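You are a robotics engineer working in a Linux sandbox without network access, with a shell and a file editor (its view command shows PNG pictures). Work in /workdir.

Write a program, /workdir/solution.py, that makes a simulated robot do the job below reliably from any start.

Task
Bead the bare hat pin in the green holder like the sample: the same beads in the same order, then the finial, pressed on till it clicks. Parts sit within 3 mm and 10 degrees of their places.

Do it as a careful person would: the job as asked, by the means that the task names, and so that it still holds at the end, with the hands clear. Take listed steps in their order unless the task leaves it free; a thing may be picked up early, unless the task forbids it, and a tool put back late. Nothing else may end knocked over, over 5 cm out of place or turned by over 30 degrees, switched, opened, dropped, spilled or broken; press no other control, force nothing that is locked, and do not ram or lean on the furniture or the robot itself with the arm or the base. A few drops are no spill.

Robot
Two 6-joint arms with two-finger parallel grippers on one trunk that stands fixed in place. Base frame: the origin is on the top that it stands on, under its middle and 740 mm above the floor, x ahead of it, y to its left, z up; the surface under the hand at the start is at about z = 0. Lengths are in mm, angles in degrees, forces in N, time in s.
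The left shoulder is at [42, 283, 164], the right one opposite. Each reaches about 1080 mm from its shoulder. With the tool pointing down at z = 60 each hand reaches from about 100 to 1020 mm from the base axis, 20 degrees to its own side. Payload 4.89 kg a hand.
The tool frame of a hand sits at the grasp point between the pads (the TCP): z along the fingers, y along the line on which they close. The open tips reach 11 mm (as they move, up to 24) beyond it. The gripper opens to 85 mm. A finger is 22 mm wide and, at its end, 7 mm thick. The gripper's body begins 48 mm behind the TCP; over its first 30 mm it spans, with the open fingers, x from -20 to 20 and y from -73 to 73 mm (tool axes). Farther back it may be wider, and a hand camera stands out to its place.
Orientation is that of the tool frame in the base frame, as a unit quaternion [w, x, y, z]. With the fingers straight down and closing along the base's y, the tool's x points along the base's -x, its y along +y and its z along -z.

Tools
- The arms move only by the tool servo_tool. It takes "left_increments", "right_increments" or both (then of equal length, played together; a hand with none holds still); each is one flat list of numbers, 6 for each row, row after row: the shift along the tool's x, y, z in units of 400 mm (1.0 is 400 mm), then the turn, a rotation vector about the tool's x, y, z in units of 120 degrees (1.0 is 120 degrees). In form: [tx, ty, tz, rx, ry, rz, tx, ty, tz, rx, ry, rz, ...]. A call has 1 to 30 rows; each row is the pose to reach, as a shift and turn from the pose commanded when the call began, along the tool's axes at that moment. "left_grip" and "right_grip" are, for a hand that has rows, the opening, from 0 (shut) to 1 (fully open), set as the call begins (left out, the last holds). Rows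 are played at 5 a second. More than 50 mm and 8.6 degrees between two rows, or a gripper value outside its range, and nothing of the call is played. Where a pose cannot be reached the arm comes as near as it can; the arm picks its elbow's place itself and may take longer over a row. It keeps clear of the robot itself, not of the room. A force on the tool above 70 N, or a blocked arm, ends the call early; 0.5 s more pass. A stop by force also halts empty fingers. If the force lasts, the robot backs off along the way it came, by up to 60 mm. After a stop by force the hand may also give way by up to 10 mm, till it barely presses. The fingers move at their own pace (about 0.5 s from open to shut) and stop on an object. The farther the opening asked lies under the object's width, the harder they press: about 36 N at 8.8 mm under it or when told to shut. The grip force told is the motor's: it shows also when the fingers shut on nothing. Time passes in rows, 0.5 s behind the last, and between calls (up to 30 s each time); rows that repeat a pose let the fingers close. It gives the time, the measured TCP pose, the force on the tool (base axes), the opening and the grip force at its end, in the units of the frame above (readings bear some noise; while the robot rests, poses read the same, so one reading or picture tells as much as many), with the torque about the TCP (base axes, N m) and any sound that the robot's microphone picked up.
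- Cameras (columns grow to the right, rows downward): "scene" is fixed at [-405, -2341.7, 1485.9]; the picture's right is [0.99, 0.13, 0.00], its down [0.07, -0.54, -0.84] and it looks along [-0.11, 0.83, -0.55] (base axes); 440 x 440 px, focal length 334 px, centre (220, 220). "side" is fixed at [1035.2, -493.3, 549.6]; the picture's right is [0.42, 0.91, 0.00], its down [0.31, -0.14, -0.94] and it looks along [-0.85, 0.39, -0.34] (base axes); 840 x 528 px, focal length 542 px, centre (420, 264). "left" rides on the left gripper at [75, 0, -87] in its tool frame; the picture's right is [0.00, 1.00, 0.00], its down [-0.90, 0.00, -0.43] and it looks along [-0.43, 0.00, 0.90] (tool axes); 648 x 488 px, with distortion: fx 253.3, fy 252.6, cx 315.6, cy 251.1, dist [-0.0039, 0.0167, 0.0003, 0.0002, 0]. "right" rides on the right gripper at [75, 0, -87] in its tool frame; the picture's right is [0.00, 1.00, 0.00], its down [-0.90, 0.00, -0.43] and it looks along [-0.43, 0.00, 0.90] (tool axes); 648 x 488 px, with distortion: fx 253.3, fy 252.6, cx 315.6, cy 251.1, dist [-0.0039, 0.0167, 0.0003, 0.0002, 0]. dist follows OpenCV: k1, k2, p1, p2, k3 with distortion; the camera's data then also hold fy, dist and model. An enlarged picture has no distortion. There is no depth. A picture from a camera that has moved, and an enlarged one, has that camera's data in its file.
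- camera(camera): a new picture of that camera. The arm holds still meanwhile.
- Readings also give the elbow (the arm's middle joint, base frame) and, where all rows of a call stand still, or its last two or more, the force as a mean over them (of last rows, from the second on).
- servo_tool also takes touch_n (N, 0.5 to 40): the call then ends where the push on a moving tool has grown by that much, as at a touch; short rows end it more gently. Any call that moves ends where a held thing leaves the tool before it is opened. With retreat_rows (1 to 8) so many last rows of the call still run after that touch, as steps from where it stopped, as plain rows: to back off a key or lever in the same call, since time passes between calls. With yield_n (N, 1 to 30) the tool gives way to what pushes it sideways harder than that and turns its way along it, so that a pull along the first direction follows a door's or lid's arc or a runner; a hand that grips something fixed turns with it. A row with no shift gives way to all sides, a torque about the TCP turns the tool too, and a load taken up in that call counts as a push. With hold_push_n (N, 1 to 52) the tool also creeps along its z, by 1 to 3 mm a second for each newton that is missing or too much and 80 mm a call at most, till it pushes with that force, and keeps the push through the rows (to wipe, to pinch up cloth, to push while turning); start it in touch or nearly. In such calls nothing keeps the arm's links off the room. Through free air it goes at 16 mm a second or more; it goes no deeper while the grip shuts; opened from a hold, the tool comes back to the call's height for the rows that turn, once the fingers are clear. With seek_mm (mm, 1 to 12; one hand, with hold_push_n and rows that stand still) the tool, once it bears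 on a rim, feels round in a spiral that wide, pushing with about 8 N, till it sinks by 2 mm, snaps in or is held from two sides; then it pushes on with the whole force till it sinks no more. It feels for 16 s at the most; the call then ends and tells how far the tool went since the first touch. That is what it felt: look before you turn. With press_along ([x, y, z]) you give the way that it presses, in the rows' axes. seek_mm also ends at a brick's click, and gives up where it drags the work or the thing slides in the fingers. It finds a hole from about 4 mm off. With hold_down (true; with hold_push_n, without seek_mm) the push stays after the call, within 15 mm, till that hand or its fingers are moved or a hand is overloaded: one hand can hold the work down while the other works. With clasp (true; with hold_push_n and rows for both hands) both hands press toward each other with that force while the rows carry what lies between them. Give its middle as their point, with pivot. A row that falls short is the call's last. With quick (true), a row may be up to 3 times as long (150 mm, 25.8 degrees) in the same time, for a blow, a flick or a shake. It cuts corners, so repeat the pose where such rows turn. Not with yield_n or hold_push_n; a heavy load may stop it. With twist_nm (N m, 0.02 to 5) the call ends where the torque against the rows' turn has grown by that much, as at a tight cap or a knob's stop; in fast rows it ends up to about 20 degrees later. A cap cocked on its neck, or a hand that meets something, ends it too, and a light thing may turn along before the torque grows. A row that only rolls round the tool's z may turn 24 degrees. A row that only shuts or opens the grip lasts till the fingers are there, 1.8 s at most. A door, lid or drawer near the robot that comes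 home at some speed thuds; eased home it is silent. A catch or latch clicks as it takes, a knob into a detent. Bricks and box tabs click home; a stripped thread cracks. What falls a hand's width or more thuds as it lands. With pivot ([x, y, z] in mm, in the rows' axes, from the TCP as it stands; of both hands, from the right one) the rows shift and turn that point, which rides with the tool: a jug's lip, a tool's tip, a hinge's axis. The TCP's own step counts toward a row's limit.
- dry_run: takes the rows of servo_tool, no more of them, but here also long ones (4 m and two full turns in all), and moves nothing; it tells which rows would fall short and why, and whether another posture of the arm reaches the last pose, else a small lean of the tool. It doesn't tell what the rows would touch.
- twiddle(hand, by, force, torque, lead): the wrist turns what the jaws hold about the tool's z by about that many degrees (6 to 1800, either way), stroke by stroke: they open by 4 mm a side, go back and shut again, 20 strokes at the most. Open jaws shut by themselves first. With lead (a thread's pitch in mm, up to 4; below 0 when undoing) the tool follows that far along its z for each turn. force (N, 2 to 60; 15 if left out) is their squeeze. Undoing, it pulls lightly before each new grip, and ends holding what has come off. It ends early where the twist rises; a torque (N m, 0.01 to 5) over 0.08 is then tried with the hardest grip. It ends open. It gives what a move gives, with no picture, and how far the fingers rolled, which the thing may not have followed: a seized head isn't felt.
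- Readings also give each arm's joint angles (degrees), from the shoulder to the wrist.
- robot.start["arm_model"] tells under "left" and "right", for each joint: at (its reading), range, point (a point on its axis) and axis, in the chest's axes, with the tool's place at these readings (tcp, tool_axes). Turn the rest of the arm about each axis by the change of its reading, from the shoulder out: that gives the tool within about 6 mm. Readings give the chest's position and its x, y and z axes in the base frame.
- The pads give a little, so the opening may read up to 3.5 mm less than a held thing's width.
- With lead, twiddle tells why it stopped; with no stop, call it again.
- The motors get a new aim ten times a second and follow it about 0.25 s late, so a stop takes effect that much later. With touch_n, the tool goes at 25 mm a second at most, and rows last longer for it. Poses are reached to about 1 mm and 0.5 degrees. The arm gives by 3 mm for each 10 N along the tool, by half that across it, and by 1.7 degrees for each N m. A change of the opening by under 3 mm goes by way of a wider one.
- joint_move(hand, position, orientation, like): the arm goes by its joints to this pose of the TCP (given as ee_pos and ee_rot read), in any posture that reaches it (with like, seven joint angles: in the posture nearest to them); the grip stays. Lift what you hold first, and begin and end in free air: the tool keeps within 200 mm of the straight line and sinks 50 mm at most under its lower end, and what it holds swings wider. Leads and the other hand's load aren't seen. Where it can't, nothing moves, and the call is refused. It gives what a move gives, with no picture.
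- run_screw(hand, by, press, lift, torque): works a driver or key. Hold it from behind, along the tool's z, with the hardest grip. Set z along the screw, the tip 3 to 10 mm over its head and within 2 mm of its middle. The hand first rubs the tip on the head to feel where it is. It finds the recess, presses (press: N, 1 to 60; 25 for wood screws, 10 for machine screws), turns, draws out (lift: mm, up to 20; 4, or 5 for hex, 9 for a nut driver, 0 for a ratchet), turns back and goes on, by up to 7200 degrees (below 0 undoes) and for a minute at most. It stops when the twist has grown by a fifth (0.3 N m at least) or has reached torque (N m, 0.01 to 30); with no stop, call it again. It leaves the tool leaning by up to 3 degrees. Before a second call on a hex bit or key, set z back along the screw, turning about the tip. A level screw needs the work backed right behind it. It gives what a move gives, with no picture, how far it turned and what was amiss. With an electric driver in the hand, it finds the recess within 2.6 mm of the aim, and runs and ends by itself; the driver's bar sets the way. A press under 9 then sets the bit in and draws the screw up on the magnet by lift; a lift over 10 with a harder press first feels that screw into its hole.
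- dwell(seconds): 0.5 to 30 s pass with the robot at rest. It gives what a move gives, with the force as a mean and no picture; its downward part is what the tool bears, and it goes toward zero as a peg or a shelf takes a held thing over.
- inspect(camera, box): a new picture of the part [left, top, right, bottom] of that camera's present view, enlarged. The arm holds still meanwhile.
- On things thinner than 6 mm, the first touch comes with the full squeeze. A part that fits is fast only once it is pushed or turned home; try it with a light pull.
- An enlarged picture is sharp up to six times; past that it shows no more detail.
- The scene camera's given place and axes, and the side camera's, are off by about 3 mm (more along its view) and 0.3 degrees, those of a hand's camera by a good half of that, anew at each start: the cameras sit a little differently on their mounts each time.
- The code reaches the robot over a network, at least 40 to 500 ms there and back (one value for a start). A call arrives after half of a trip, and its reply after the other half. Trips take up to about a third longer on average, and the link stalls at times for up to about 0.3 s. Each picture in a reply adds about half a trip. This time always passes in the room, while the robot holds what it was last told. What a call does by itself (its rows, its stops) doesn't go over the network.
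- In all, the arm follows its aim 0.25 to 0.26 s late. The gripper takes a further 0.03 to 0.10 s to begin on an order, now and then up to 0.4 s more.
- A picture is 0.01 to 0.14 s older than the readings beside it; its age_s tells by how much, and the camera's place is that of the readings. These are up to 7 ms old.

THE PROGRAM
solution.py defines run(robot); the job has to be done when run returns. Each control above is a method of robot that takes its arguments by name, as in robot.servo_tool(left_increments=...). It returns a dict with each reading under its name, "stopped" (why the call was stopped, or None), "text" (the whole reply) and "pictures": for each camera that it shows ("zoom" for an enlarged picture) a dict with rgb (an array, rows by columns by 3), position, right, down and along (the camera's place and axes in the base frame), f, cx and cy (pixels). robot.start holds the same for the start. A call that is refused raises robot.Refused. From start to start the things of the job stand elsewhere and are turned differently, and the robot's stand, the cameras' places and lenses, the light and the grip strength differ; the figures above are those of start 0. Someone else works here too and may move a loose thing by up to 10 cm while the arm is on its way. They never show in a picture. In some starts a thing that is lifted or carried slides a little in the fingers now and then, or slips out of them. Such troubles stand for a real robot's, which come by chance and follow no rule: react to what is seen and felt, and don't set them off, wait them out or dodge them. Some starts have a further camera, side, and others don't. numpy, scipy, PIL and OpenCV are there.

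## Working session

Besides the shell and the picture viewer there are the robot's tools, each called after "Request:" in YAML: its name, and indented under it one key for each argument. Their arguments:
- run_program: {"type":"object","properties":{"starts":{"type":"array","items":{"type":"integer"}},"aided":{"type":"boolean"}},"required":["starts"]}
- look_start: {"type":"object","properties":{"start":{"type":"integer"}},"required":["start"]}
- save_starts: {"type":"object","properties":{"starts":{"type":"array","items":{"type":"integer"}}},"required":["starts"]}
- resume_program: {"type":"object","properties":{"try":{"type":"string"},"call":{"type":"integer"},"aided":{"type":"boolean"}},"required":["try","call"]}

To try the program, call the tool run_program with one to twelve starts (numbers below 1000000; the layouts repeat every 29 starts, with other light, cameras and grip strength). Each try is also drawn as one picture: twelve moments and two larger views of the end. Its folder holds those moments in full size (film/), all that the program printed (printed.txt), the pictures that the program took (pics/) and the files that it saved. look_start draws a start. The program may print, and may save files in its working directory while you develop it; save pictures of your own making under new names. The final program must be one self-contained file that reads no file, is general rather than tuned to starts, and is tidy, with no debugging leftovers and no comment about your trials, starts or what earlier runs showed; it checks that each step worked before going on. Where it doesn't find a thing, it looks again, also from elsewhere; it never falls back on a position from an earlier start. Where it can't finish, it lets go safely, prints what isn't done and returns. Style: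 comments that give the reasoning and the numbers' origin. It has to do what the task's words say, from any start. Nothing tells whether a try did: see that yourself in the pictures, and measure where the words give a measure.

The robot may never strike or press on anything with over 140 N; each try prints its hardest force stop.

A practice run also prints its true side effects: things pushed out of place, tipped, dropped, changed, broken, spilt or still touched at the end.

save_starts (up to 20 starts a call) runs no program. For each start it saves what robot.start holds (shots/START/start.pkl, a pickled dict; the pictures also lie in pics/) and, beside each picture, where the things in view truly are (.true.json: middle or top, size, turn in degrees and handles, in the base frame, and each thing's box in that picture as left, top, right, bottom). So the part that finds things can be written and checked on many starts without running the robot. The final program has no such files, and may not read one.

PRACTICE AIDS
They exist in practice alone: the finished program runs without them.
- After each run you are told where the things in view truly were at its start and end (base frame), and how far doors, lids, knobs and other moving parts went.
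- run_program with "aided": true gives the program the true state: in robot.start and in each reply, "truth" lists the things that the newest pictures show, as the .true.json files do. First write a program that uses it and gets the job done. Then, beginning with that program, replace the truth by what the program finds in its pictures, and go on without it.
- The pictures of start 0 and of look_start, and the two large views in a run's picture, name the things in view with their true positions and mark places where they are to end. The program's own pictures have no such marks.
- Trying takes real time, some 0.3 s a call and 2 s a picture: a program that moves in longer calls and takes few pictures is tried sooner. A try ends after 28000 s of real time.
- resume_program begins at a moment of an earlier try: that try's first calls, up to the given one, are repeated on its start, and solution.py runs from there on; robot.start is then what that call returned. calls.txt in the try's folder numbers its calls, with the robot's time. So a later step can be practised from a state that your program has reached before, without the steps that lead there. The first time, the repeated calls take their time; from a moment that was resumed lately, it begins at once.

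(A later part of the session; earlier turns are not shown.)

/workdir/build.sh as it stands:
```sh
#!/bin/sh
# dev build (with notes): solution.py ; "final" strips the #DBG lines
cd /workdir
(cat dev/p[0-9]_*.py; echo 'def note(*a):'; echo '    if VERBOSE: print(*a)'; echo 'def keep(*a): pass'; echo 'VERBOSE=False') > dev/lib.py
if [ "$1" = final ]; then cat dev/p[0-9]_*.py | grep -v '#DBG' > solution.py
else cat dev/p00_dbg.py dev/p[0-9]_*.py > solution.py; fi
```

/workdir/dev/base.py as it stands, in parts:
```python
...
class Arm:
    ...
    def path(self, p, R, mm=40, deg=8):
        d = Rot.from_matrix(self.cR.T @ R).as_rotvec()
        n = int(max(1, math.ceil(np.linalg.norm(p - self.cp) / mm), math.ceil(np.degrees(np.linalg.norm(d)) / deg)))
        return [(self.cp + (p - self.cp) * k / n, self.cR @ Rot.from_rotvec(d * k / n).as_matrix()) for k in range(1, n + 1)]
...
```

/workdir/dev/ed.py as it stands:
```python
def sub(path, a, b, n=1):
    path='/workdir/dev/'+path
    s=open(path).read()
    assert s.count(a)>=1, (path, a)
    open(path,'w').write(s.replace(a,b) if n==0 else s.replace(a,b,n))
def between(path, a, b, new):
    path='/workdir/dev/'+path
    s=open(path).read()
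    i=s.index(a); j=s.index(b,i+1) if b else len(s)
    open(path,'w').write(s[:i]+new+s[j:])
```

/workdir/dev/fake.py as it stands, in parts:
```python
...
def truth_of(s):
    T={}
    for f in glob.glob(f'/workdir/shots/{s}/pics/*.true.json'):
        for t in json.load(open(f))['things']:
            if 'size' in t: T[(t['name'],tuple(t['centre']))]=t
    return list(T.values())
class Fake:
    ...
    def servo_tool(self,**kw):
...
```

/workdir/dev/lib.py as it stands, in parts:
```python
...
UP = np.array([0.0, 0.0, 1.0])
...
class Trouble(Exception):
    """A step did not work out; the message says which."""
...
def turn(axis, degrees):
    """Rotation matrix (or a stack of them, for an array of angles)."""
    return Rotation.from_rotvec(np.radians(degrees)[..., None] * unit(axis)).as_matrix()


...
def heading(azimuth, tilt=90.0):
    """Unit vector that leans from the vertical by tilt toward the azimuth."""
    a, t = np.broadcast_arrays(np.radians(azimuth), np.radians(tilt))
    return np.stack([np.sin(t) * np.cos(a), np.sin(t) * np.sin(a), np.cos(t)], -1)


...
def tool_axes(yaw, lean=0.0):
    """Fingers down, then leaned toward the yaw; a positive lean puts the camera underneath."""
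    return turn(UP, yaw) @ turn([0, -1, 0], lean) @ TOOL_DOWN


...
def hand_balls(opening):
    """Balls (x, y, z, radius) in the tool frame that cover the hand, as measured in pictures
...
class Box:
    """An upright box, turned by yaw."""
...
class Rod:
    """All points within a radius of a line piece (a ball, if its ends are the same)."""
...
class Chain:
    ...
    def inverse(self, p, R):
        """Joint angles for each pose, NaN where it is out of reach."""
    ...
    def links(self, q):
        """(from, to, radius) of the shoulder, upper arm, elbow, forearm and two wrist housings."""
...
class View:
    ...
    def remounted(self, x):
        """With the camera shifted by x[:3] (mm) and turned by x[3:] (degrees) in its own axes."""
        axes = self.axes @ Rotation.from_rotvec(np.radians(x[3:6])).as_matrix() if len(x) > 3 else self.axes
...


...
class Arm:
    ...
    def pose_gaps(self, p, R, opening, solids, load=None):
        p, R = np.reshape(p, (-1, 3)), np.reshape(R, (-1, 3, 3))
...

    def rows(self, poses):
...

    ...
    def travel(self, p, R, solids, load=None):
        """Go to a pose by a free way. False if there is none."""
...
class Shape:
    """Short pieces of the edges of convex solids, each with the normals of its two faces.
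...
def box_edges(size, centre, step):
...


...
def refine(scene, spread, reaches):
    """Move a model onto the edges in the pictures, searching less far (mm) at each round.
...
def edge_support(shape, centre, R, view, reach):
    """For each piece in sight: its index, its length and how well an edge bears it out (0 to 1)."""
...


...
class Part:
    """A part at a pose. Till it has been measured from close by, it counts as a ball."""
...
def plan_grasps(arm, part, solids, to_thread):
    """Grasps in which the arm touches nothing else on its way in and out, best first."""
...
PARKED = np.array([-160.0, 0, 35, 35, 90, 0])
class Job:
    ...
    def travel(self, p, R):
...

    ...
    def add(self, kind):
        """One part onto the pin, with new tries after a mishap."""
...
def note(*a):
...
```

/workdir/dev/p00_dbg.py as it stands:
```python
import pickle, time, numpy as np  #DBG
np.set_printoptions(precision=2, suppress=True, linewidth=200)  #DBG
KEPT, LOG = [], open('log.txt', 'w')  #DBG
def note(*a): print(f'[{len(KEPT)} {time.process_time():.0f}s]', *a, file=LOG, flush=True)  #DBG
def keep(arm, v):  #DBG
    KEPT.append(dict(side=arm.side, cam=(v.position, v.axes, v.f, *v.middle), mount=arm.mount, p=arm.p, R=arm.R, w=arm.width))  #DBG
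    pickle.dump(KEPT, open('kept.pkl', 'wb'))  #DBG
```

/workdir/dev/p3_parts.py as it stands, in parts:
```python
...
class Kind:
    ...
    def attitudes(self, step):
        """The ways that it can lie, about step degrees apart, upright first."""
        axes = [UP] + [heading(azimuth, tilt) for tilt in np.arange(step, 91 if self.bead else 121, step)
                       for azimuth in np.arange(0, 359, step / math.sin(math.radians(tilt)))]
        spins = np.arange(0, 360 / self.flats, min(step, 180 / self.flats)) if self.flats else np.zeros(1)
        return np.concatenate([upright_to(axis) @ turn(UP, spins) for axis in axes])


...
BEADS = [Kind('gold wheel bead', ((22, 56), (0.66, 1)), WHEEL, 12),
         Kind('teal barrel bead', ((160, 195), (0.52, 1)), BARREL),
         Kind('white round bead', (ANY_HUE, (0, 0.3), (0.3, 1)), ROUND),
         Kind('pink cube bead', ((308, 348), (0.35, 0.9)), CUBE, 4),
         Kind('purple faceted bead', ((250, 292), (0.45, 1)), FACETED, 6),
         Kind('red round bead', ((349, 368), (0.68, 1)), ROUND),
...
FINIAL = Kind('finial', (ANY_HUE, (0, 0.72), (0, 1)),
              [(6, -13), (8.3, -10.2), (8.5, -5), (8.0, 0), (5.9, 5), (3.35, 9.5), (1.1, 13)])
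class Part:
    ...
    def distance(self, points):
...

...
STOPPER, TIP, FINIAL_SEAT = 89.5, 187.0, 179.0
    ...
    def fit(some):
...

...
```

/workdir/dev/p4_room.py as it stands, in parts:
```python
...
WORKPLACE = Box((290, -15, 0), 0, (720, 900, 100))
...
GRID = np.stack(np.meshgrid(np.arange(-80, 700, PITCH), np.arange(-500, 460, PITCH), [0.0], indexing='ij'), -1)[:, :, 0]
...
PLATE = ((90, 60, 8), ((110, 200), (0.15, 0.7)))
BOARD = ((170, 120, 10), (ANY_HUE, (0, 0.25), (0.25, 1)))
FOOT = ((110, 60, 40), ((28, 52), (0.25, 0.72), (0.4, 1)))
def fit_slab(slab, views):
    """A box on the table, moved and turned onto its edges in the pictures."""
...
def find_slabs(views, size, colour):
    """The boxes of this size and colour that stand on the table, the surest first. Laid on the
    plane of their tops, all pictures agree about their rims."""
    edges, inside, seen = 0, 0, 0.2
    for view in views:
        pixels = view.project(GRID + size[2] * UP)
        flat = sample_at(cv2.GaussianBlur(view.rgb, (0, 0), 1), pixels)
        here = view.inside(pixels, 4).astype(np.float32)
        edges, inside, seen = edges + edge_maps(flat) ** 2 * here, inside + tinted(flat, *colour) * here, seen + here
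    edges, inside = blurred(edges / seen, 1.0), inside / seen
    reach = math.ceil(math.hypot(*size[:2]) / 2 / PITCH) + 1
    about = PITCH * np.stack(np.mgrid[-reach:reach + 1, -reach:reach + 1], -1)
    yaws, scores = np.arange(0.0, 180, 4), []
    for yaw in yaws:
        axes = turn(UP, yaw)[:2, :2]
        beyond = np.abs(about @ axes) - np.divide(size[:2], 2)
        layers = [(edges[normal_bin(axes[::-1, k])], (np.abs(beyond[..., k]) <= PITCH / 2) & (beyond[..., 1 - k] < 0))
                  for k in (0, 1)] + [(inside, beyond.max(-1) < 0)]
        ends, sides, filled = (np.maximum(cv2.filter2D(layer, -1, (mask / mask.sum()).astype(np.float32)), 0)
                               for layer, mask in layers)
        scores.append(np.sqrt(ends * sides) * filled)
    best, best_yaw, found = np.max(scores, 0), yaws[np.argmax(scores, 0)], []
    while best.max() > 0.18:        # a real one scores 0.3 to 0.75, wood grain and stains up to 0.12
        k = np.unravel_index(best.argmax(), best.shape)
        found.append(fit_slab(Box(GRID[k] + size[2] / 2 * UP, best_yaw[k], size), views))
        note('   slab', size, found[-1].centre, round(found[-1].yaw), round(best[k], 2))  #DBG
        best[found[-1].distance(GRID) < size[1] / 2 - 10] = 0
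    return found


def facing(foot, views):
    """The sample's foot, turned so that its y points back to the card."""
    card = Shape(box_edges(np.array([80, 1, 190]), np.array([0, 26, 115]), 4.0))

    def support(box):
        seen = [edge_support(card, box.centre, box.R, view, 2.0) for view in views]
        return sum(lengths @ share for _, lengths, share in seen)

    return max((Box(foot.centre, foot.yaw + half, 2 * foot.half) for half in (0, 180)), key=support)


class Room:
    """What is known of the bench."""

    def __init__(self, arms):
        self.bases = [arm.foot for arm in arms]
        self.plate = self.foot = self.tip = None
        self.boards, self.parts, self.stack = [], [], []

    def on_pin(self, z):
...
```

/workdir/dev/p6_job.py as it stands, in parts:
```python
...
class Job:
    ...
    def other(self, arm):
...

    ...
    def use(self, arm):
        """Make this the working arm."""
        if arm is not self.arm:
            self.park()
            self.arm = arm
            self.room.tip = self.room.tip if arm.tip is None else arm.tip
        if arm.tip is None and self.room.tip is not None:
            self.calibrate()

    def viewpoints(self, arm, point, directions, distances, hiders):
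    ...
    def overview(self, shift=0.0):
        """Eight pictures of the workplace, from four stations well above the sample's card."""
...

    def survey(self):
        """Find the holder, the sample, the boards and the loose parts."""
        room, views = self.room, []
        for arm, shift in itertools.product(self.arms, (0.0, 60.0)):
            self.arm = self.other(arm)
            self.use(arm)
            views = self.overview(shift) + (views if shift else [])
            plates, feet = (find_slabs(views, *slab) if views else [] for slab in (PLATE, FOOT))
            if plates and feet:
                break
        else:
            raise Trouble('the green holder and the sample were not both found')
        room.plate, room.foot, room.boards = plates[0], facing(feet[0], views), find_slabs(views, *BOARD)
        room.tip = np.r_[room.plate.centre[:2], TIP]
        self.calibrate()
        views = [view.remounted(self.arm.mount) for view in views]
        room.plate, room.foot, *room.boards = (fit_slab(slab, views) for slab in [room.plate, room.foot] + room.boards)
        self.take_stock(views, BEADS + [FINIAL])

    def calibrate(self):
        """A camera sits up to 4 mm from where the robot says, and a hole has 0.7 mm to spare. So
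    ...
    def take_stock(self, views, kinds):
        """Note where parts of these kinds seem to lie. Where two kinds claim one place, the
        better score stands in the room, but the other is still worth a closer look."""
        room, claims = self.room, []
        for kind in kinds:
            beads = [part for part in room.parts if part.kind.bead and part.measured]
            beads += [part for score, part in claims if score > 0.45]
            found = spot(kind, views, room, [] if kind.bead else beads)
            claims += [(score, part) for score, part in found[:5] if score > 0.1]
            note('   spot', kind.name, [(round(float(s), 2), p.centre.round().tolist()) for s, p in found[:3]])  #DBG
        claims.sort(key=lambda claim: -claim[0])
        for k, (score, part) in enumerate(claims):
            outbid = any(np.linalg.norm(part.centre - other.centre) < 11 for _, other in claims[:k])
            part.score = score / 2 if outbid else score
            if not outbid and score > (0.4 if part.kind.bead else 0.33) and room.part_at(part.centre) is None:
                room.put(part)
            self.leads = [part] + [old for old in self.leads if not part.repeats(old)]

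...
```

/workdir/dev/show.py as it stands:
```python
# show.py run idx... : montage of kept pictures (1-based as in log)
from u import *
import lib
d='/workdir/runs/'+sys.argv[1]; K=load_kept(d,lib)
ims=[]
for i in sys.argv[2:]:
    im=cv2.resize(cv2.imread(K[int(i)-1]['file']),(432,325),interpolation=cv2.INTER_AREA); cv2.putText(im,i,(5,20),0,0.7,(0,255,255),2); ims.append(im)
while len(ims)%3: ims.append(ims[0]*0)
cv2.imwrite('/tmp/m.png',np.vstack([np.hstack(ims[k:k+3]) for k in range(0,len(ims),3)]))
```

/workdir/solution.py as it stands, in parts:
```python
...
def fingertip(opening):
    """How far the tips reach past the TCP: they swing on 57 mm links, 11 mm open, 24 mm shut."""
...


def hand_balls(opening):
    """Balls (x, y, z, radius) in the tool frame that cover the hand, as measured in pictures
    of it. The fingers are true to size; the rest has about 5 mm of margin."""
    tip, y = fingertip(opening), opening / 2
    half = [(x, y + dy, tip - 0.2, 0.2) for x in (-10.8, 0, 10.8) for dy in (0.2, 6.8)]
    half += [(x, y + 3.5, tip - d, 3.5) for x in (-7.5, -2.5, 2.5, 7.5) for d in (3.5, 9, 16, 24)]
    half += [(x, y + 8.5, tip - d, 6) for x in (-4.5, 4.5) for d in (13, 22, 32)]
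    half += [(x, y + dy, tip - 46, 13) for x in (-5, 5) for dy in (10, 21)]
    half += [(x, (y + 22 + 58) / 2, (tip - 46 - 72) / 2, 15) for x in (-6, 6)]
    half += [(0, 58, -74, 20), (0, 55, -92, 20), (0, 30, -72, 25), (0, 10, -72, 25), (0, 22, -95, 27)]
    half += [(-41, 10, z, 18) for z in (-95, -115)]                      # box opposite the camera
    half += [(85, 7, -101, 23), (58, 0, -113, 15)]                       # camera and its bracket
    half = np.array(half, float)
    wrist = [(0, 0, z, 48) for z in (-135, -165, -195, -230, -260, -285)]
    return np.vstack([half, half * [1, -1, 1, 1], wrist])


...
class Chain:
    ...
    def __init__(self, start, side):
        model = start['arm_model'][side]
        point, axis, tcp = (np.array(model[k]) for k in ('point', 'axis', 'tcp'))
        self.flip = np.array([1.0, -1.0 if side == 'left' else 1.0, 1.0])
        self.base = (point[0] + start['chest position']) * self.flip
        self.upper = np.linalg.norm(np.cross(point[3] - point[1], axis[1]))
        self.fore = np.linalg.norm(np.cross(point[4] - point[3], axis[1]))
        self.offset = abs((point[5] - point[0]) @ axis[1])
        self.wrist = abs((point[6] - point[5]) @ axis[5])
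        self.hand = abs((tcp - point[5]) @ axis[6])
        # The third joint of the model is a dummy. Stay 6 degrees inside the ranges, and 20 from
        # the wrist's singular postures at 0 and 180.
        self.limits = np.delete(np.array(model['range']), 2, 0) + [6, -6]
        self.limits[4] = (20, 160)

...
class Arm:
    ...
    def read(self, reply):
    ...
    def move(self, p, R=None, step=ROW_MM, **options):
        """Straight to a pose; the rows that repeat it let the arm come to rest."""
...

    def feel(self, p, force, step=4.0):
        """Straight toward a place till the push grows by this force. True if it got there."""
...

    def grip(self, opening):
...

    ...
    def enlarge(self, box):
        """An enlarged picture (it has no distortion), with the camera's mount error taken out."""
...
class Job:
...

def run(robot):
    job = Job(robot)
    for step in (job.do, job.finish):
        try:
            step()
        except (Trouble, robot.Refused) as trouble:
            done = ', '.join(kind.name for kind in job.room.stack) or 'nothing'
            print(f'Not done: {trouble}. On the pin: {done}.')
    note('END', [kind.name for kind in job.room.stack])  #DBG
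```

```bash
cd /workdir/dev; python3 - <<'E'
from ed import *
between('p4_room.py','def facing(foot, views):','class Room:','''def with_card(foot, view):
    """The sample's foot, turned so that its y points back to the card. None if the picture
    shows no card on it: the corner of a wooden tray looks much like the foot."""
    card, fits = Shape(box_edges(np.array([80, 1, 190]), np.array([0, 26, 115]), 4.0)), []
    for yaw in (foot.yaw, foot.yaw + 180):
        def pose(x):
            return foot.centre + x[:3], turn(UP, yaw + x[3])

        x = refine(lambda x: [(card, *pose(x), view)], (4, 4, 3, 3), (10, 7, 5, 3, 2))
        _, lengths, support = edge_support(card, *pose(x), view, 1.5)
        fits.append((lengths @ support / lengths.sum(), Box(foot.centre, yaw, 2 * foot.half)))
    note('   card', foot.centre, [(round(s, 2), round(b.yaw)) for s, b in fits])  #DBG
    share, foot = max(fits, key=lambda fit: fit[0])
    return foot if share > 0.5 else None


''')
sub('p4_room.py',"""        best[found[-1].distance(GRID) < size[1] / 2 - 10] = 0
    return found""","""        best[found[-1].distance(GRID) < size[1] / 2 - 10] = 0
    return [slab for slab in found if WORKPLACE.distance(slab.centre * [1, 1, 0]) < 0]""")
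between('p6_job.py','    def survey(self):','        self.calibrate()\n        views','''    def find_sample(self, views):
        """The sample's foot, once a further picture from high up shows the card on it."""
        for foot in find_slabs(views, *FOOT)[:3]:
            for side in (90, 270):
                directions = heading(foot.yaw + side + np.array([0.0, -25, 25]), 25)
                view = self.view(foot.centre + 100 * UP, 140, directions, (380, 440), [])
                sample = view and with_card(foot, view)
                if sample:
                    return sample, view
        return None, None

    def survey(self):
        """Find the holder, the sample, the boards and the loose parts."""
        room, views = self.room, []
        for arm, shift in itertools.product(self.arms, (0.0, 60.0)):
            self.arm = self.other(arm)
            self.use(arm)
            views = self.overview(shift) + (views if shift else [])
            plates = find_slabs(views, *PLATE) if views else []
            room.foot, view = self.find_sample(views) if plates else (None, None)
            if room.foot:
                break
        else:
            raise Trouble('the green holder and the sample were not both found')
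        room.plate, room.boards = plates[0], find_slabs(views, *BOARD)
        room.tip = np.r_[room.plate.centre[:2], TIP]
''')
sub('p6_job.py',"""        views = [view.remounted(self.arm.mount) for view in views]
        room.plate, room.foot, *room.boards = (fit_slab(slab, views) for slab in [room.plate, room.foot] + room.boards)
        self.take_stock(views, BEADS + [FINIAL])""","""        views = [view.remounted(self.arm.mount) for view in views + [view]]
        room.plate, room.foot, *room.boards = (fit_slab(slab, views) for slab in [room.plate, room.foot] + room.boards)
        self.take_stock(views[:-1], BEADS + [FINIAL])""")
sub('p6_job.py',"""            outbid = any(np.linalg.norm(part.centre - other.centre) < 11 for _, other in claims[:k])""",
"""            outbid = any(other.kind.bead and np.linalg.norm(part.centre - other.centre) < 11 for _, other in claims[:k])""")
sub('p3_parts.py',"""        spins = np.arange(0, 360 / self.flats, min(step, 180 / self.flats)) if self.flats else np.zeros(1)
""","""        period = 360 / self.flats if self.flats else 1.0
        spins = np.linspace(0, period, math.ceil(period / min(step, 22.5)), endpoint=False)
""")
E
grep -n 'WORKPLACE = ' -A3 p4_room.py; python3 show.py 015_start37 1 2 3 4; 
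```

```text
9:WORKPLACE = Box((290, -15, 0), 0, (720, 900, 100))
10-BEYOND = ([Box((150, y, 22), 0, (700, 800, 45)) for y in (-868, 868)]
11-          + [Box((700, y, 165), 0, (700, 800, 330)) for y in (-900, 900)] + [Box((1040, 0, 165), 0, (600, 1200, 330))])
12-PITCH = 2.0
```

View /tmp/m.png

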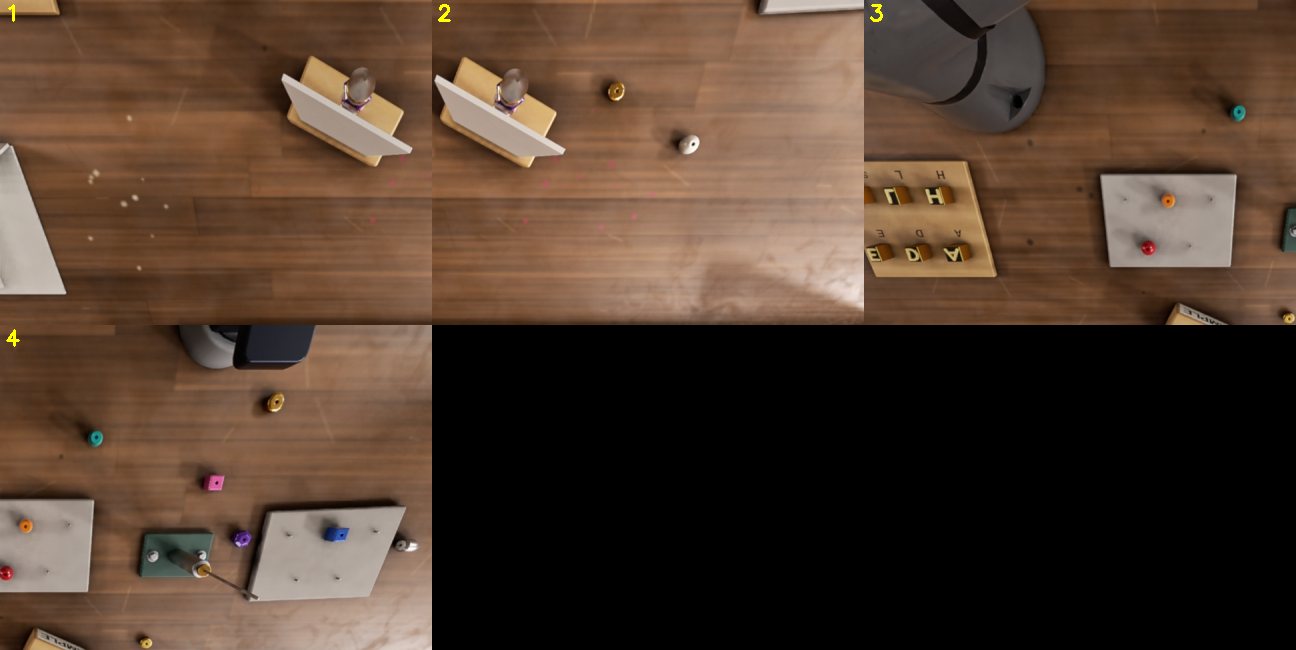

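```bash
cd /workdir; grep -n -B3 -A14 'grasp .* purple' runs/015_start32/log.txt | head -60 | cut -c1-200; grep slab runs/015_start32/log.txt; wc -l runs/015_start32/calls.txt; head -5 runs/015_start32/calls.txt | cut -c1-200; python3 - <<'E'
import sys; sys.path.insert(0,'dev')
from fake import *
for t in truth_of(3): print(t['name'],t['centre'],t['size'],t.get('yaw'),t.get('tilt'),t.get('foot_top_z'))
E
```

```text
165-[48 61s]    measure purple faceted bead 2 [113.7  199.5   17.88] 2 [0.78 0.81 0.94]
166-[48 61s]       play right 4 miss [-0.34 -0.43 -0.36] [ 0.03 -0.04  0.11] force [-0.2  0.5  0.3]   
167-[48 61s]       play right 15 miss [-0.8 -0.4 -0.7] [0.04 0.32 0.08] force [ 0.1 -0.6 -0.4]   
168:[48 61s] grasp right purple faceted bead 0.34 z [ 0.  0. -1.] y [-0.98  0.22  0.  ] at [ 0.    0.   18.42] 29.1
169-[49 61s]    confirm [-0.25  0.08  0.  ] [0.81 0.87] 0.94
170-[49 61s]       play right 14 miss [ 1.04 -0.59 -0.  ] [0.04 0.32 0.07] force [ 0.4  0.3 -0.2]   
171-[49 61s]       play right 4 miss [ 0.79 -0.67  0.09] [ 0.04  0.31 -0.08] force [ 0.3  0.4 -0.9]   
172-[49 61s]    gripped 19.0 [ 0.84 -0.69  0.1 ] [ 0.3  0.4 -0.9]
173-[49 61s]       play right 4 miss [ 1.09 -0.67 -0.61] [0.02 0.15 0.08] force [ 0.2  0.  -1.4]   
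174-[49 61s]       play right 6 miss [ 0.8 -0.3 -0.6] [-0.06  0.08  0.08] force [-0.3 -0.5 -1.8]   
175-[49 62s]       play right 14 miss [-15.71  78.44 -21.02] [0.43 0.19 0.87] force [ 0.4 -0.6  0. ] stopped in row 10 (right hand): the held thing left the tool; the commanded pose is now the measure
176-[49 62s] TROUBLE the right arm did not reach its pose (stopped in row 10 (right hand): the held thing left the tool; the commanded pose is now the measured one)
177-[49 62s]       play right 8 miss [-1.3 -0.3 -1.5] [0.17 0.13 0.25] force [-0.7  0.3 -0.6]   
178-[50 62s]    on pin 153.3932897227897 [0.   0.   0.   0.26 0.   0.   0.   0.  ]
179-[50 62s]       play right 8 miss [-0.1   0.03  0.53] [-0.13 -0.21 -0.03] force [ 0.2 -0.6 -0.3]   
180-[51 62s]    on pin 153.3932897227897 [0.   0.   0.   0.15 0.   0.   0.   0.  ]
181-[51 62s]       play right 10 miss [ 0.39  0.29 -0.18] [ 0.09 -0.09 -0.02] force [ 0.2 -0.1 -0.1]   
182-[52 62s]    on pin 153.3932897227897 [0.   0.   0.18 0.   0.   0.   0.   0.  ]
--
197-[57 70s]    measure purple faceted bead 2 [222.57 130.68  18.82] 10 [0.78 0.92 0.86]
198-[57 70s]       play right 4 miss [0.65 0.23 1.3 ] [0.2  0.36 0.04] force [-0.7  0.4  0.5]   
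199-[57 70s]       play right 20 miss [-0.12  1.32 -0.13] [ 0.26 -0.1   0.15] force [ 0.5 -0.1  0. ]   
200:[57 70s] grasp right purple faceted bead 0.53 z [ 0.04 -0.04 -1.  ] y [ 0.67 -0.74  0.06] at [ 0.   -0.   18.42] 29.1
201-[58 70s]    confirm [-0.17  0.06  0.  ] [0.8  0.85] 0.83
202-[58 70s]       play right 14 miss [ 0.41  1.47 -0.11] [ 0.23 -0.09  0.13] force [-0.5  0.7  0. ]   
203-[58 70s]       play right 4 miss [ 0.24  1.24 -0.15] [ 0.19 -0.08  0.13] force [-0.9  0.5  2.6]   
204-[58 70s]    gripped 19.3 [ 0.31  1.47 -0.11] [-0.9  0.5  2.6]
205-[58 70s]       play right 4 miss [-0.66  0.04  0.15] [0.26 0.07 0.12] force [-0.9  0.  -0.6]   
206-[58 70s]       play right 5 miss [-1.02  0.32  1.17] [0.13 0.02 0.11] force [ 0.5 -0.1 -1.8]   
207-[58 71s]       play right 19 miss [0.18 0.   0.51] [-0.03  0.    0.46] force [-0.1  0.  -1.7]   
208-[59 72s]    in hand [-0.12 -0.05 -0.28] free [-1.   -0.07  0.93] tilt 5.6 edges 0.72 tip [0. 0. 0.] 0.19 lowest 161.5
209-[59 72s]       play right 7 miss [0.67 0.81 0.27] [-0.12 -0.01  0.28] force [-0.4  0.1 -0.8]   
210-[60 73s]    in hand [0.58 0.46 3.13] free [1.91 0.63 1.33] tilt 2.0 edges 0.51 tip [0. 0. 0.] 0.34 lowest 161.5
211-[60 73s]       play right 5 miss [-7.53  2.3   8.81] [-0.51  0.39  0.12] force [ 0.4  0.4 -0.7] stopped in row 1 (right hand): the force on the tool changed by as much as was asked; the commanded 
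212-[60 73s]    lowered False [-7.53  2.3  15.81] of 32.5 [ 0.4  0.4 -0.7] 7.1
213-[60 73s]       play right 3 miss [0.5  1.52 1.1 ] [-0.33  0.02  0.13] force [ 0.7 -0.2 -0.4]   
214-[60 73s] TROUBLE the purple faceted bead slipped out of the fingers
[8 5s]    slab (90, 60, 8) [251.49 -60.12   4.  ] 91 0.41
[8 10s]    slab (110, 60, 40) [ 419.56 -199.61   20.  ] 90 0.35
[8 14s]    slab (170, 120, 10) [148.07 142.36   5.  ] 96 0.72
[8 14s]    slab (170, 120, 10) [ 241.17 -272.27    5.  ] 106 0.7
318 runs/015_start32/calls.txt
1 6.2 s servo_tool
2 7.8 s servo_tool
3 10.2 s servo_tool
4 10.2 s inspect
5 10.4 s inspect
gold wheel bead [142.0, -40.0, 5.0] [18.0, 18.0, 10.0] 52.0 0 [0.0, 10.0]
teal barrel bead [331.0, -129.0, 10.0] [17.0, 17.0, 20.0] -3.0 0 [0.0, 20.0]
white round bead [347.0, 270.0, 9.0] [20.0, 20.0, 18.0] 48.0 0 [0.0, 18.0]
pink cube bead [337.0, -349.0, 8.0] [16.0, 16.0, 16.0] 19.0 90 [0.0, 16.0]
purple faceted bead [112.0, 200.0, 18.0] [22.0, 19.0, 14.0] -162.0 0 [11.0, 25.0]
gold wheel bead [321.0, 35.0, 5.0] [18.0, 18.0, 10.0] 109.0 0 [0.0, 10.0]
pin finial [43.0, -75.0, 13.0] [17.0, 17.0, 26.0] 57.0 0 [0.0, 26.0]
sample hat pin [419.0, -199.0, 115.0] [110.0, 60.0, 230.0] -90.0 0 [0.0, 230.0]
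bare hat pin [250.0, -60.0, 100.0] [14.0, 14.0, 175.0] -90.0 0 [12.0, 187.0]
pliers [878.0, -49.0, 68.0] [173.0, 40.0, 16.0] 90.0 1 [58.0, 77.0]
```

```bash
cd /workdir; awk '/inspect/{n++; if(n==49){print NR; f=1}} f&&c<5{print; c++}' runs/015_start32/calls.txt; cat > dev/mkexp.py <<'E'
# mkexp.py layout body.py : solution.py = debug lib + embedded start data + experiment (defines exp(robot, job))
import sys,pickle,base64,subprocess,numpy as np
subprocess.run(['/workdir/build.sh'])
s=pickle.load(open(f'/workdir/shots/{sys.argv[1]}/start.pkl','rb'))
keepk={'arm_model':s['arm_model'],'chest position':list(s['chest position'])}
lens={k:{j:(float(s['pictures'][k][j])) for j in('f','cx','cy')} for k in('left','right')}
src=open('/workdir/solution.py').read()
src=src[:src.index('def run(robot):')]
def plain(o):
    if isinstance(o,dict): return {k:plain(v) for k,v in o.items()}
    if isinstance(o,(list,tuple,np.ndarray)): return [plain(v) for v in o]
    if isinstance(o,np.generic): return o.item()
    return o
src+=f'''
class Wrap:
    def __init__(self, robot):
        self.r = robot
        self.start = dict({plain(keepk)!r}, **dict(robot.start))
        self.start['pictures'] = {{k: dict(v, rgb=np.zeros((488, 648, 3))) for k, v in {lens!r}.items()}}
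    def __getattr__(self, k): return getattr(self.r, k)
def run(robot):
    robot = Wrap(robot)
    exp(robot, Job(robot))
'''+open(sys.argv[2]).read()
open('/workdir/solution.py','w').write(src)
E
cat > dev/x_pry.py <<'E'
def weigh(robot, arm, t=1.0):
    r = robot.dwell(seconds=t); return np.array(r[arm.side + '_force']), np.array(r[arm.side + '_wrist_torque'])
def exp(robot, job):
    arm = job.arm
    print('start', arm.p, arm.width, weigh(robot, arm), weigh(robot, arm), weigh(robot, arm, 2.0))
    p0, R0 = arm.aim
    arm.feel(p0 + 8 * UP, 10.0)
    print('lifted', arm.p, weigh(robot, arm), weigh(robot, arm), weigh(robot, arm, 2.0))
    arm.enlarge([0, 0, 648, 488])
    arm.feel(p0, 4.0)
    arm.grip(24)
    print('felt', arm.feel(p0 - 6 * UP, 4.0, 1.5), arm.p, arm.force)
    arm.grip(10)
    print('gripped', arm.p, arm.width, weigh(robot, arm))
    p, R = arm.aim
    board = np.array([148, 142, 10.0])
    side = np.sign(R[:, 1] @ (board - p))
    pivot = p + R @ [0, side * (arm.width / 2 + 7), fingertip(arm.width)]
    axis = np.cross(UP, side * R[:, 1])
    for a in (0, 5, 10, 15, 20, 25):
        M = turn(axis, float(a))
        print(a, arm.move(pivot - 3.5 * UP + M @ (p - pivot), M @ R), arm.p, arm.width, *weigh(robot, arm))
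        if a in (10, 25): arm.enlarge([150, 150, 500, 413])
    arm.feel(arm.aim[0] + 12 * UP, 10.0)
    print('lifted', arm.p, arm.width, weigh(robot, arm), weigh(robot, arm))
    arm.enlarge([0, 0, 648, 488])
E
python3 dev/mkexp.py 3 dev/x_pry.py; tail -45 solution.py | cut -c1-200 | head -14
```

```text
141
141 316.9 s inspect
142 320.4 s servo_tool
143 322.0 s servo_tool
144 323.4 s servo_tool
145 325.2 s servo_tool

    def finish(self):
        """Leave nothing in the hand, and stand back."""
        if self.holding():
            self.put_down()
        if self.travel(np.array([330, -60, 480]) - TOOL_DOWN @ CAMERA_AT, TOOL_DOWN): self.arm.enlarge([0, 0, 648, 488])  #DBG
        self.park()



class Wrap:
    def __init__(self, robot):
        self.r = robot
        self.start = dict({'arm_model': {'left': {'at': [-13.62, -14.96, 0.0, 96.09, 81.16, 89.97, -13.61], 'range': [[-170.0, 170.0], [-95.0, 112.0], [0.0, 0.0], [2.0, 164.0], [-66.0, 273.0], [-170.0
```

Request:
resume_program:
  try: "015_start32"
  call: 143
  aided: true

```text
start 32: the program ran to its end; ended at 363 s after 31 calls; force stops 0; side effects: hp bead is still touched; picture: runs/016_start32/film.png
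truly, at the start (base frame, mm): gold wheel bead middle [142.0, -40.0, 5.0], turned 52.0 degrees; teal barrel bead middle [331.0, -129.0, 10.0], turned -3.0 degrees; white round bead middle [347.0, 270.0, 9.0], turned 48.0 degrees; pink cube bead middle [337.0, -349.0, 8.0], turned 19.0 degrees; purple faceted bead middle [112.0, 200.0, 18.0], turned -162.0 degrees; gold wheel bead middle [321.0, 35.0, 5.0], turned 109.0 degrees; pin finial middle [43.0, -75.0, 13.0], turned 57.0 degrees; sample hat pin middle [419.0, -199.0, 115.0], turned -90.0 degrees; bare hat pin middle [250.0, -60.0, 100.0], turned -90.0 degrees; vacuum pot switch middle [855.0, 102.0, 98.0], turned to 0.0 degrees (shut 0.0, open 90.0); pliers middle [878.0, -49.0, 68.0], turned 90.0 degrees
truly, at the end (base frame, mm): gold wheel bead middle [250.0, -60.0, 95.0], turned 14.0 degrees; teal barrel bead middle [251.0, -60.0, 110.0], turned 27.0 degrees; white round bead middle [251.0, -60.0, 129.0], turned -11.0 degrees; pink cube bead middle [251.0, -60.0, 146.0], turned 134.0 degrees; purple faceted bead middle [117.0, 197.0, 27.0], turned -164.0 degrees; gold wheel bead middle [321.0, 35.0, 5.0], turned 109.0 degrees; pin finial middle [43.0, -75.0, 13.0], turned 57.0 degrees; blue cube bead middle [130.0, 141.0, 24.0], turned -75.0 degrees; bead board middle [158.0, 148.0, 13.0], turned -77.0 degrees; bare hat pin middle [250.0, -60.0, 100.0], turned -90.0 degrees; bench stool middle [440.0, 180.0, -425.0], turned 60.0 degrees
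truly, parts that move: vacuum pot switch turns from 0 (shut) to 90 (open) degrees: 0 at the start, 0 to 0 on the way, 0 at the end; vacuum pot lid turns from 0 (shut) to 100 (open) degrees: -0 at the start, -0 to -0 on the way, -0 at the end
start [114.6 199.1  36.4] 19.2 (array([-0.2,  0. ,  0.3]), array([ 0.06,  0.03, -0.15])) (array([ 1. ,  0.3, -0.2]), array([0.  , 0.02, 0.1 ])) (array([1.5, 0.7, 0. ]), array([ 0.02, -0.02,  0.08]))
lifted [114.4 199.3  44.1] (array([-0.6, -1.2, -1.8]), array([ 0.01,  0.05, -0.11])) (array([ 0.9, -0.4, -1.9]), array([-0.01,  0.04, -0.04])) (array([-0.2,  0.4, -3.2]), array([ 0.07, -0.15,  0.16]))
felt False [114.3 199.7  33.9] [0.7 0.1 0.6]
gripped [114.3 199.7  34.2] 19.4 (array([-0.6, -0.6,  2. ]), array([ 0.11, -0.04,  0.15]))
0 None [114.4 199.9  34.1] 19.4 [ 0.3 -2.4  9.2] [-0.01 -0.01  0.09]
5 None [116.5 199.3  35.3] 19.4 [-1.3  0.2  9.7] [-0.01 -0.09 -0.12]
10 None [118.3 198.7  35.9] 20.0 [-0.6 -1.3  9.6] [-0.11 -0.08 -0.11]
15 None [120.3 198.3  36.8] 20.5 [ 0.8 -1.9  9.3] [-0.11 -0.06  0.02]
20 None [123.  197.8  37.3] 20.8 [-1.5 -0.2  9.3] [-0.04 -0.03  0.16]
25 None [126.7 197.1  37.9] 20.8 [ 1.2 -2.2  9.5] [-0.09 -0.13  0.17]
lifted [125.8 197.3  46.1] 20.8 (array([-0.5, -1. , -1.4]), array([ 0.  ,  0.04, -0.08])) (array([ 1.2,  0.6, -1.2]), array([ 0.01, -0.01,  0.08]))
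```

```bash
cd /workdir; ls runs/016_start32/pics | tail; python3 - <<'E'
import cv2,glob,numpy as np
F=sorted(glob.glob('/workdir/runs/016_start32/pics/*_zoom.png'))[-4:]
I=[cv2.imread(f) for f in F]
cv2.imwrite('/tmp/m.png',np.vstack([np.hstack(I[:2]),np.hstack(I[2:])]))
E
```

```text
182_zoom.json
182_zoom.png
195_zoom.json
195_zoom.png
203_zoom.json
203_zoom.png
207_zoom.json
207_zoom.png
```

View /tmp/m.png

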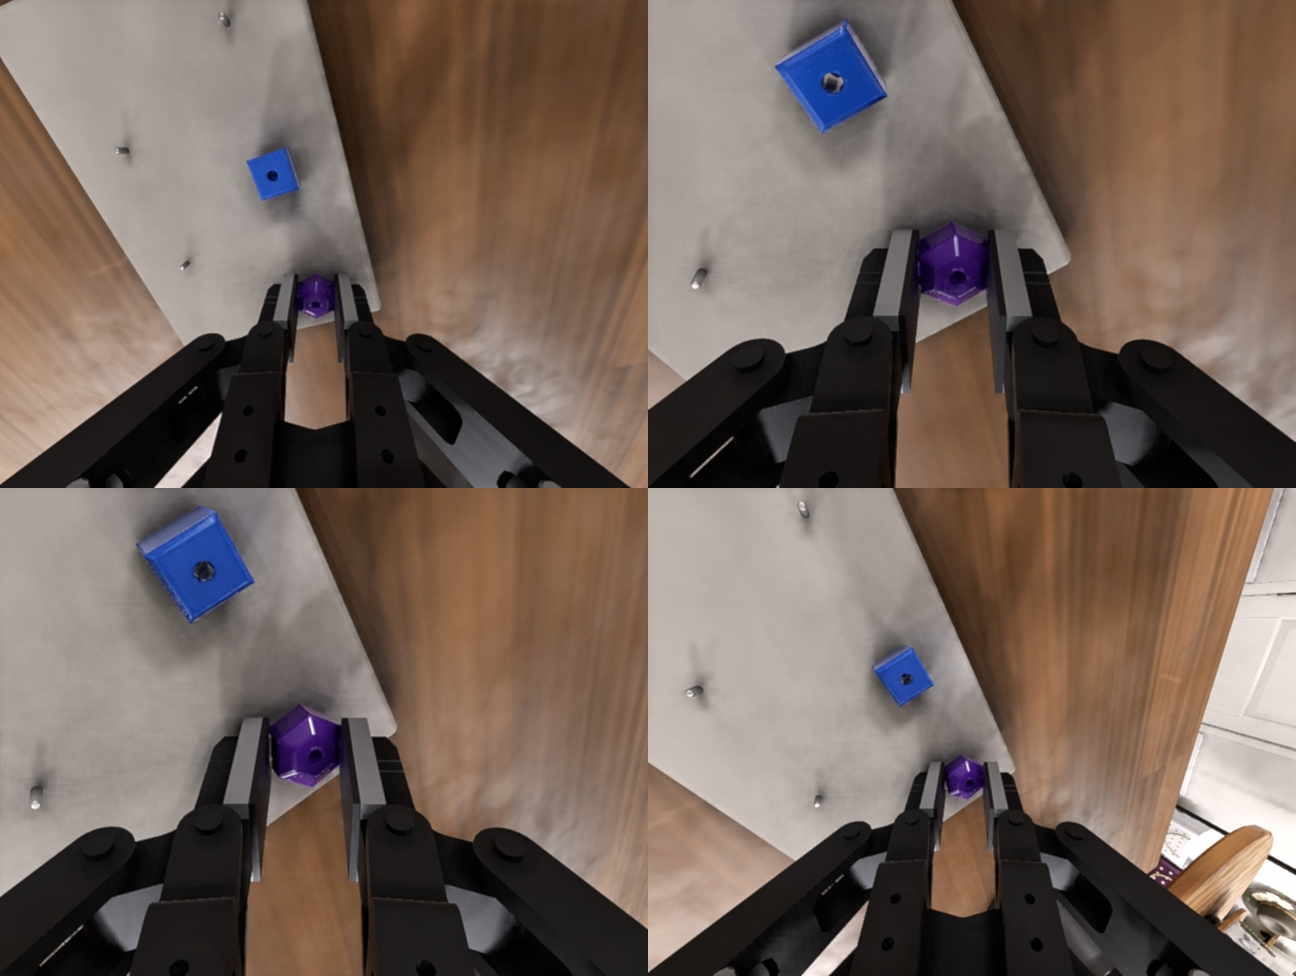

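```bash
cd /workdir/dev; cat > ev_hold.py <<'E'
from fake import *
from lib import *
import time
f=Fake(3); job=Job(f); room=job.room
room.tip=np.array([250,-60,187.]); room.plate=Box((250,-60,4),90,PLATE[0]); room.foot=Box((419,-199,20),-90,FOOT[0])
room.boards=[Box((148.07,142.36,5),96,BOARD[0]),Box((241,-272,5),106,BOARD[0])]
room.stack=[BEADS[k] for k in (0,1,2,3)]
room.parts=[Part(BEADS[7],np.array([119,139,18.]),np.eye(3))]
part=Part(BEADS[4],np.array([113,199.5,18.]),turn(UP,-162.),True)
R_,L_=job.arms
def body(arm,p,R,w):
    q=arm.chain.inverse(p,R)
    balls=hand_balls(w); balls=balls[(balls[:,3]>10)|(np.arange(len(balls))%5==0)]
    return [Rod(a[0],b[0],r) for a,b,r in arm.chain.links(q)]+[arm.foot]+[Rod(c,c,r) for c,r in zip(p+balls[:,:3]@R.T,balls[:,3])]
b=room.boards[0]
for A,B in ((R_,L_),(L_,R_)):
  seen=set()
  for g in plan_grasps(A,part,room.solids()+B.solids(PARKED),True):
    if g.R.tobytes() in seen: continue
    seen.add(g.R.tobytes())
    if len(seen)>8: break
    t=time.time()
    solids=[s for s in room.solids() if s is not b]+body(A,g.p,g.R,g.opening)
    spots=np.array([b.centre+b.R@[x,y,5] for x in (-70,-42,-14,14,42,70) for y in (-48,0,48)])
    Rs=np.concatenate([tool_axes(np.arange(-180.,180,20),l) for l in (0.,-25.,25.,-45.,45.)])
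    i,j=[a.ravel() for a in np.mgrid[:len(spots),:len(Rs)]]
    # lowest corner on the spot
    low=(hand_balls(0)[:,:3]@Rs[:,2].T-hand_balls(0)[:,3:]).min(0)
    p=spots[i]-Rs[j][:,:,2]*24; p[:,2]=10-low[j]+12
    gap=B.pose_gaps(p,Rs[j],0,solids)
    ok=gap>8
    print(A.side,round(g.cost,2),g.R[:,2],g.R[:,0],ok.sum(),sorted(set(map(tuple,((spots[i[ok]]-b.centre)@b.R)[:,:2].round().astype(int).tolist()))),round(time.time()-t,1))
print((part.centre-b.centre)@b.R)
E
OMP_NUM_THREADS=1 python3 ev_hold.py
```

```text
right 0.35 [ 0.  0. -1.] [-0.67 -0.74 -0.  ] 15 [(-70, -48), (-42, -48), (-14, -48), (-14, 0), (14, -48), (42, -48), (70, -48)] 0.9
right 0.36 [ 0.  0. -1.] [ 0.31 -0.95  0.  ] 23 [(-70, -48), (-70, 0), (-42, -48), (-42, 0), (-14, -48), (-14, 0), (14, -48), (42, -48), (70, -48)] 0.8
right 0.47 [ 0.  0. -1.] [-0.31  0.95  0.  ] 5 [(-42, -48), (-14, 0), (14, -48)] 0.8
right 0.62 [ 0.  0. -1.] [0.67 0.74 0.  ] 15 [(-70, -48), (-42, -48), (-14, -48), (-14, 0), (14, -48), (42, -48), (70, -48)] 0.9
right 0.62 [ 0.  0. -1.] [-0.98  0.21  0.  ] 3 [(-14, 0), (14, -48)] 0.8
right 0.76 [ 0.  0. -1.] [ 0.98 -0.21  0.  ] 12 [(-70, -48), (-42, -48), (-14, -48), (14, -48), (42, -48)] 0.8
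right 0.8 [ 0.08 -0.25 -0.97] [ 0.3  -0.92  0.26] 0 [] 0.7
right 0.85 [-0.17 -0.19 -0.97] [-0.65 -0.72  0.26] 0 [] 0.8
left 0.8 [-0.08  0.25 -0.97] [-0.3   0.92  0.26] 108 [(-70, -48), (-70, 0), (-70, 48), (-42, -48), (-42, 0), (-42, 48), (-14, -48), (-14, 0), (14, -48), (14, 0), (42, -48), (70, -48)] 1.4
left 0.85 [ 0.17  0.19 -0.97] [0.65 0.72 0.26] 168 [(-70, -48), (-70, 0), (-70, 48), (-42, -48), (-42, 0), (-14, -48), (-14, 0), (14, -48), (14, 0), (42, -48), (70, -48)] 1.2
left 1.06 [-0.25  0.05 -0.97] [-0.94  0.2   0.26] 111 [(-70, -48), (-70, 0), (-70, 48), (-42, -48), (-42, 0), (-42, 48), (-14, -48), (-14, 0), (14, -48), (42, -48), (70, -48)] 1.2
left 1.31 [-0.15  0.48 -0.87] [-0.27  0.82  0.5 ] 44 [(-70, -48), (-70, 0), (-42, -48), (-42, 0), (-14, -48), (14, -48), (42, -48), (70, -48)] 1.4
left 1.35 [ 0.17  0.19 -0.97] [-0.65 -0.72 -0.26] 180 [(-70, -48), (-70, 0), (-70, 48), (-42, -48), (-42, 0), (-14, -48), (-14, 0), (14, -48), (14, 0), (42, -48), (70, -48), (70, 0)] 1.2
left 1.37 [ 0.33  0.37 -0.87] [0.58 0.64 0.5 ] 196 [(-70, -48), (-70, 0), (-70, 48), (-42, -48), (-42, 0), (-14, -48), (-14, 0), (14, -48), (14, 0), (42, -48), (70, -48), (70, 0)] 1.1
left 1.42 [-0.08  0.25 -0.97] [ 0.3  -0.92 -0.26] 80 [(-70, -48), (-70, 0), (-42, -48), (-42, 0), (-14, -48), (-14, 0), (14, -48), (42, -48), (70, -48)] 1.4
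left 1.54 [-0.49  0.1  -0.87] [-0.85  0.18  0.5 ] 57 [(-70, -48), (-70, 0), (-70, 48), (-42, -48), (-42, 0), (-14, -48), (-14, 0)] 1.3
[60.49 28.91 13.  ]
```

```bash
cd /workdir; cat > dev/x_hold.py <<'E'
def body(arm,p,R,w):
    q=arm.chain.inverse(p,R)
    balls=hand_balls(w); balls=balls[(balls[:,3]>10)|(np.arange(len(balls))%5==0)]
    return [Rod(a[0],b[0],r) for a,b,r in arm.chain.links(q)]+[arm.foot]+[Rod(c,c,r) for c,r in zip(p+balls[:,:3]@R.T,balls[:,3])]
def exp(robot, job):
    room=job.room
    room.tip=np.array([250,-60,187.]); room.plate=Box((250,-60,4),90,PLATE[0]); room.foot=Box((419,-199,20),-90,FOOT[0])
    room.boards=[Box((148.07,142.36,5),96,BOARD[0]),Box((241,-272,5),106,BOARD[0])]
    room.stack=[BEADS[k] for k in (0,1,2,3)]
    room.parts=[Part(BEADS[7],np.array([119,139,18.]),np.eye(3))]
    A,B=job.arms; b=room.boards[0]
    solids=[s for s in room.solids() if s is not b]+body(A,A.p,A.R,A.width)
    spots=np.array([b.centre+b.R@[x,y,5] for x in (-42,-28,-14,0,14,28,42) for y in (-30,-15,0,15)])
    Rs=np.concatenate([tool_axes(np.arange(-180.,180,15),l) for l in (0.,-15.,15.,-30.,30.,-45.,45.)])
    i,j=[a.ravel() for a in np.mgrid[:len(spots),:len(Rs)]]
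    low=(hand_balls(0)[:,:3]@Rs[:,2].T-hand_balls(0)[:,3:]).min(0)
    p=spots[i]-Rs[j][:,:,2]*24; p[:,2]=10-low[j]+12
    gap=B.pose_gaps(p,Rs[j],0,solids)
    loc=((spots[i]-b.centre)@b.R)[:,:2]; bead=((A.p-b.centre)@b.R)[:2]
    lever=np.maximum(((b.half[:2]+bead)/(b.half[:2]+loc)).max(1),((b.half[:2]-bead)/(b.half[:2]-loc)).max(1))
    cost=np.where(gap>8,lever+(1+Rs[j][:,2,2]),np.inf)
    B.grip(0)
    for k in np.argsort(cost)[:10]:
        print(loc[k],lever[k],Rs[j[k]][:,2],gap[k],cost[k])
        if np.isfinite(cost[k]) and B.travel(p[k],Rs[j[k]],solids): break
    else: return
    print('there',B.p,B.force)
    print(B.feel(p[k]-25*UP,20.0),B.p,B.force)
    print(robot.dwell(seconds=1)['left_force'])
    p0=A.aim[0]
    for up in (2,4,6,8,10,12,15,18):
        r=robot.servo_tool(**A.rows([(p0+up*UP,A.aim[1])]*4)); A.read(r); A.aim=(p0+up*UP,A.aim[1])
        print(up,A.p,A.width,r['right_force'],r['left_force'],r['left_ee_pos'],r['stopped'])
        if r['stopped']: break
    A.enlarge([0, 0, 648, 488])
E
python3 dev/mkexp.py 3 dev/x_hold.py
```

```text
(no output)
```

Request:
resume_program:
  try: "015_start32"
  call: 143
  aided: true

```text
start 32: the program ran to its end; ended at 326 s after 1 calls; force stops 0; side effects: hp bead is still touched; picture: runs/017_start32/film.png
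truly, at the start (base frame, mm): gold wheel bead middle [142.0, -40.0, 5.0], turned 52.0 degrees; teal barrel bead middle [331.0, -129.0, 10.0], turned -3.0 degrees; white round bead middle [347.0, 270.0, 9.0], turned 48.0 degrees; pink cube bead middle [337.0, -349.0, 8.0], turned 19.0 degrees; purple faceted bead middle [112.0, 200.0, 18.0], turned -162.0 degrees; gold wheel bead middle [321.0, 35.0, 5.0], turned 109.0 degrees; pin finial middle [43.0, -75.0, 13.0], turned 57.0 degrees; sample hat pin middle [419.0, -199.0, 115.0], turned -90.0 degrees; bare hat pin middle [250.0, -60.0, 100.0], turned -90.0 degrees; vacuum pot switch middle [855.0, 102.0, 98.0], turned to 0.0 degrees (shut 0.0, open 90.0); pliers middle [878.0, -49.0, 68.0], turned 90.0 degrees
truly, at the end (base frame, mm): gold wheel bead middle [250.0, -60.0, 95.0], turned 14.0 degrees; teal barrel bead middle [251.0, -60.0, 110.0], turned 27.0 degrees; white round bead middle [251.0, -60.0, 129.0], turned -11.0 degrees; pink cube bead middle [251.0, -60.0, 146.0], turned 134.0 degrees; purple faceted bead middle [115.0, 200.0, 18.0], turned -163.0 degrees; gold wheel bead middle [321.0, 35.0, 5.0], turned 109.0 degrees; pin finial middle [43.0, -75.0, 13.0], turned 57.0 degrees; blue cube bead middle [117.0, 140.0, 18.0], turned -86.0 degrees; bead board middle [148.0, 142.0, 8.0], turned -86.0 degrees; bench stool middle [440.0, 180.0, -425.0], turned 60.0 degrees
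truly, parts that move: vacuum pot switch turns from 0 (shut) to 90 (open) degrees: 0 at the start, 0 to 0 on the way, 0 at the end
[ 14. -15.] 1.9412378407148774 [-0.71 -0.   -0.71] 9.584994300077707 2.23413105952833
[ 14. -15.] 1.9412378407148774 [-0.71  0.   -0.71] 9.584994300077707 2.23413105952833
[-14. -15.] 2.0412357747713266 [-0.71  0.   -0.71] 9.584994300077712 2.334128993584779
[-14. -15.] 2.0412357747713266 [-0.71 -0.   -0.71] 9.584994300077712 2.334128993584779
[ 42. -30.] 2.9118567610723147 [-0.68 -0.18 -0.71] 8.474468036052627 3.2047499798857673
[ 42. -30.] 2.9118567610723147 [-0.71 -0.   -0.71] 8.91114830213673 3.2047499798857673
[ 42. -30.] 2.9118567610723147 [-0.71  0.   -0.71] 8.91114830213673 3.2047499798857673
[ 42. -30.] 2.9118567610723147 [-0.68 -0.18 -0.71] 8.474468036052613 3.2047499798857673
[ 14. -30.] 2.9118567610723147 [-0.68 -0.18 -0.71] 8.474468036052613 3.2047499798857673
[ 14. -30.] 2.9118567610723147 [-0.71  0.   -0.71] 8.911148302136748 3.2047499798857673
```

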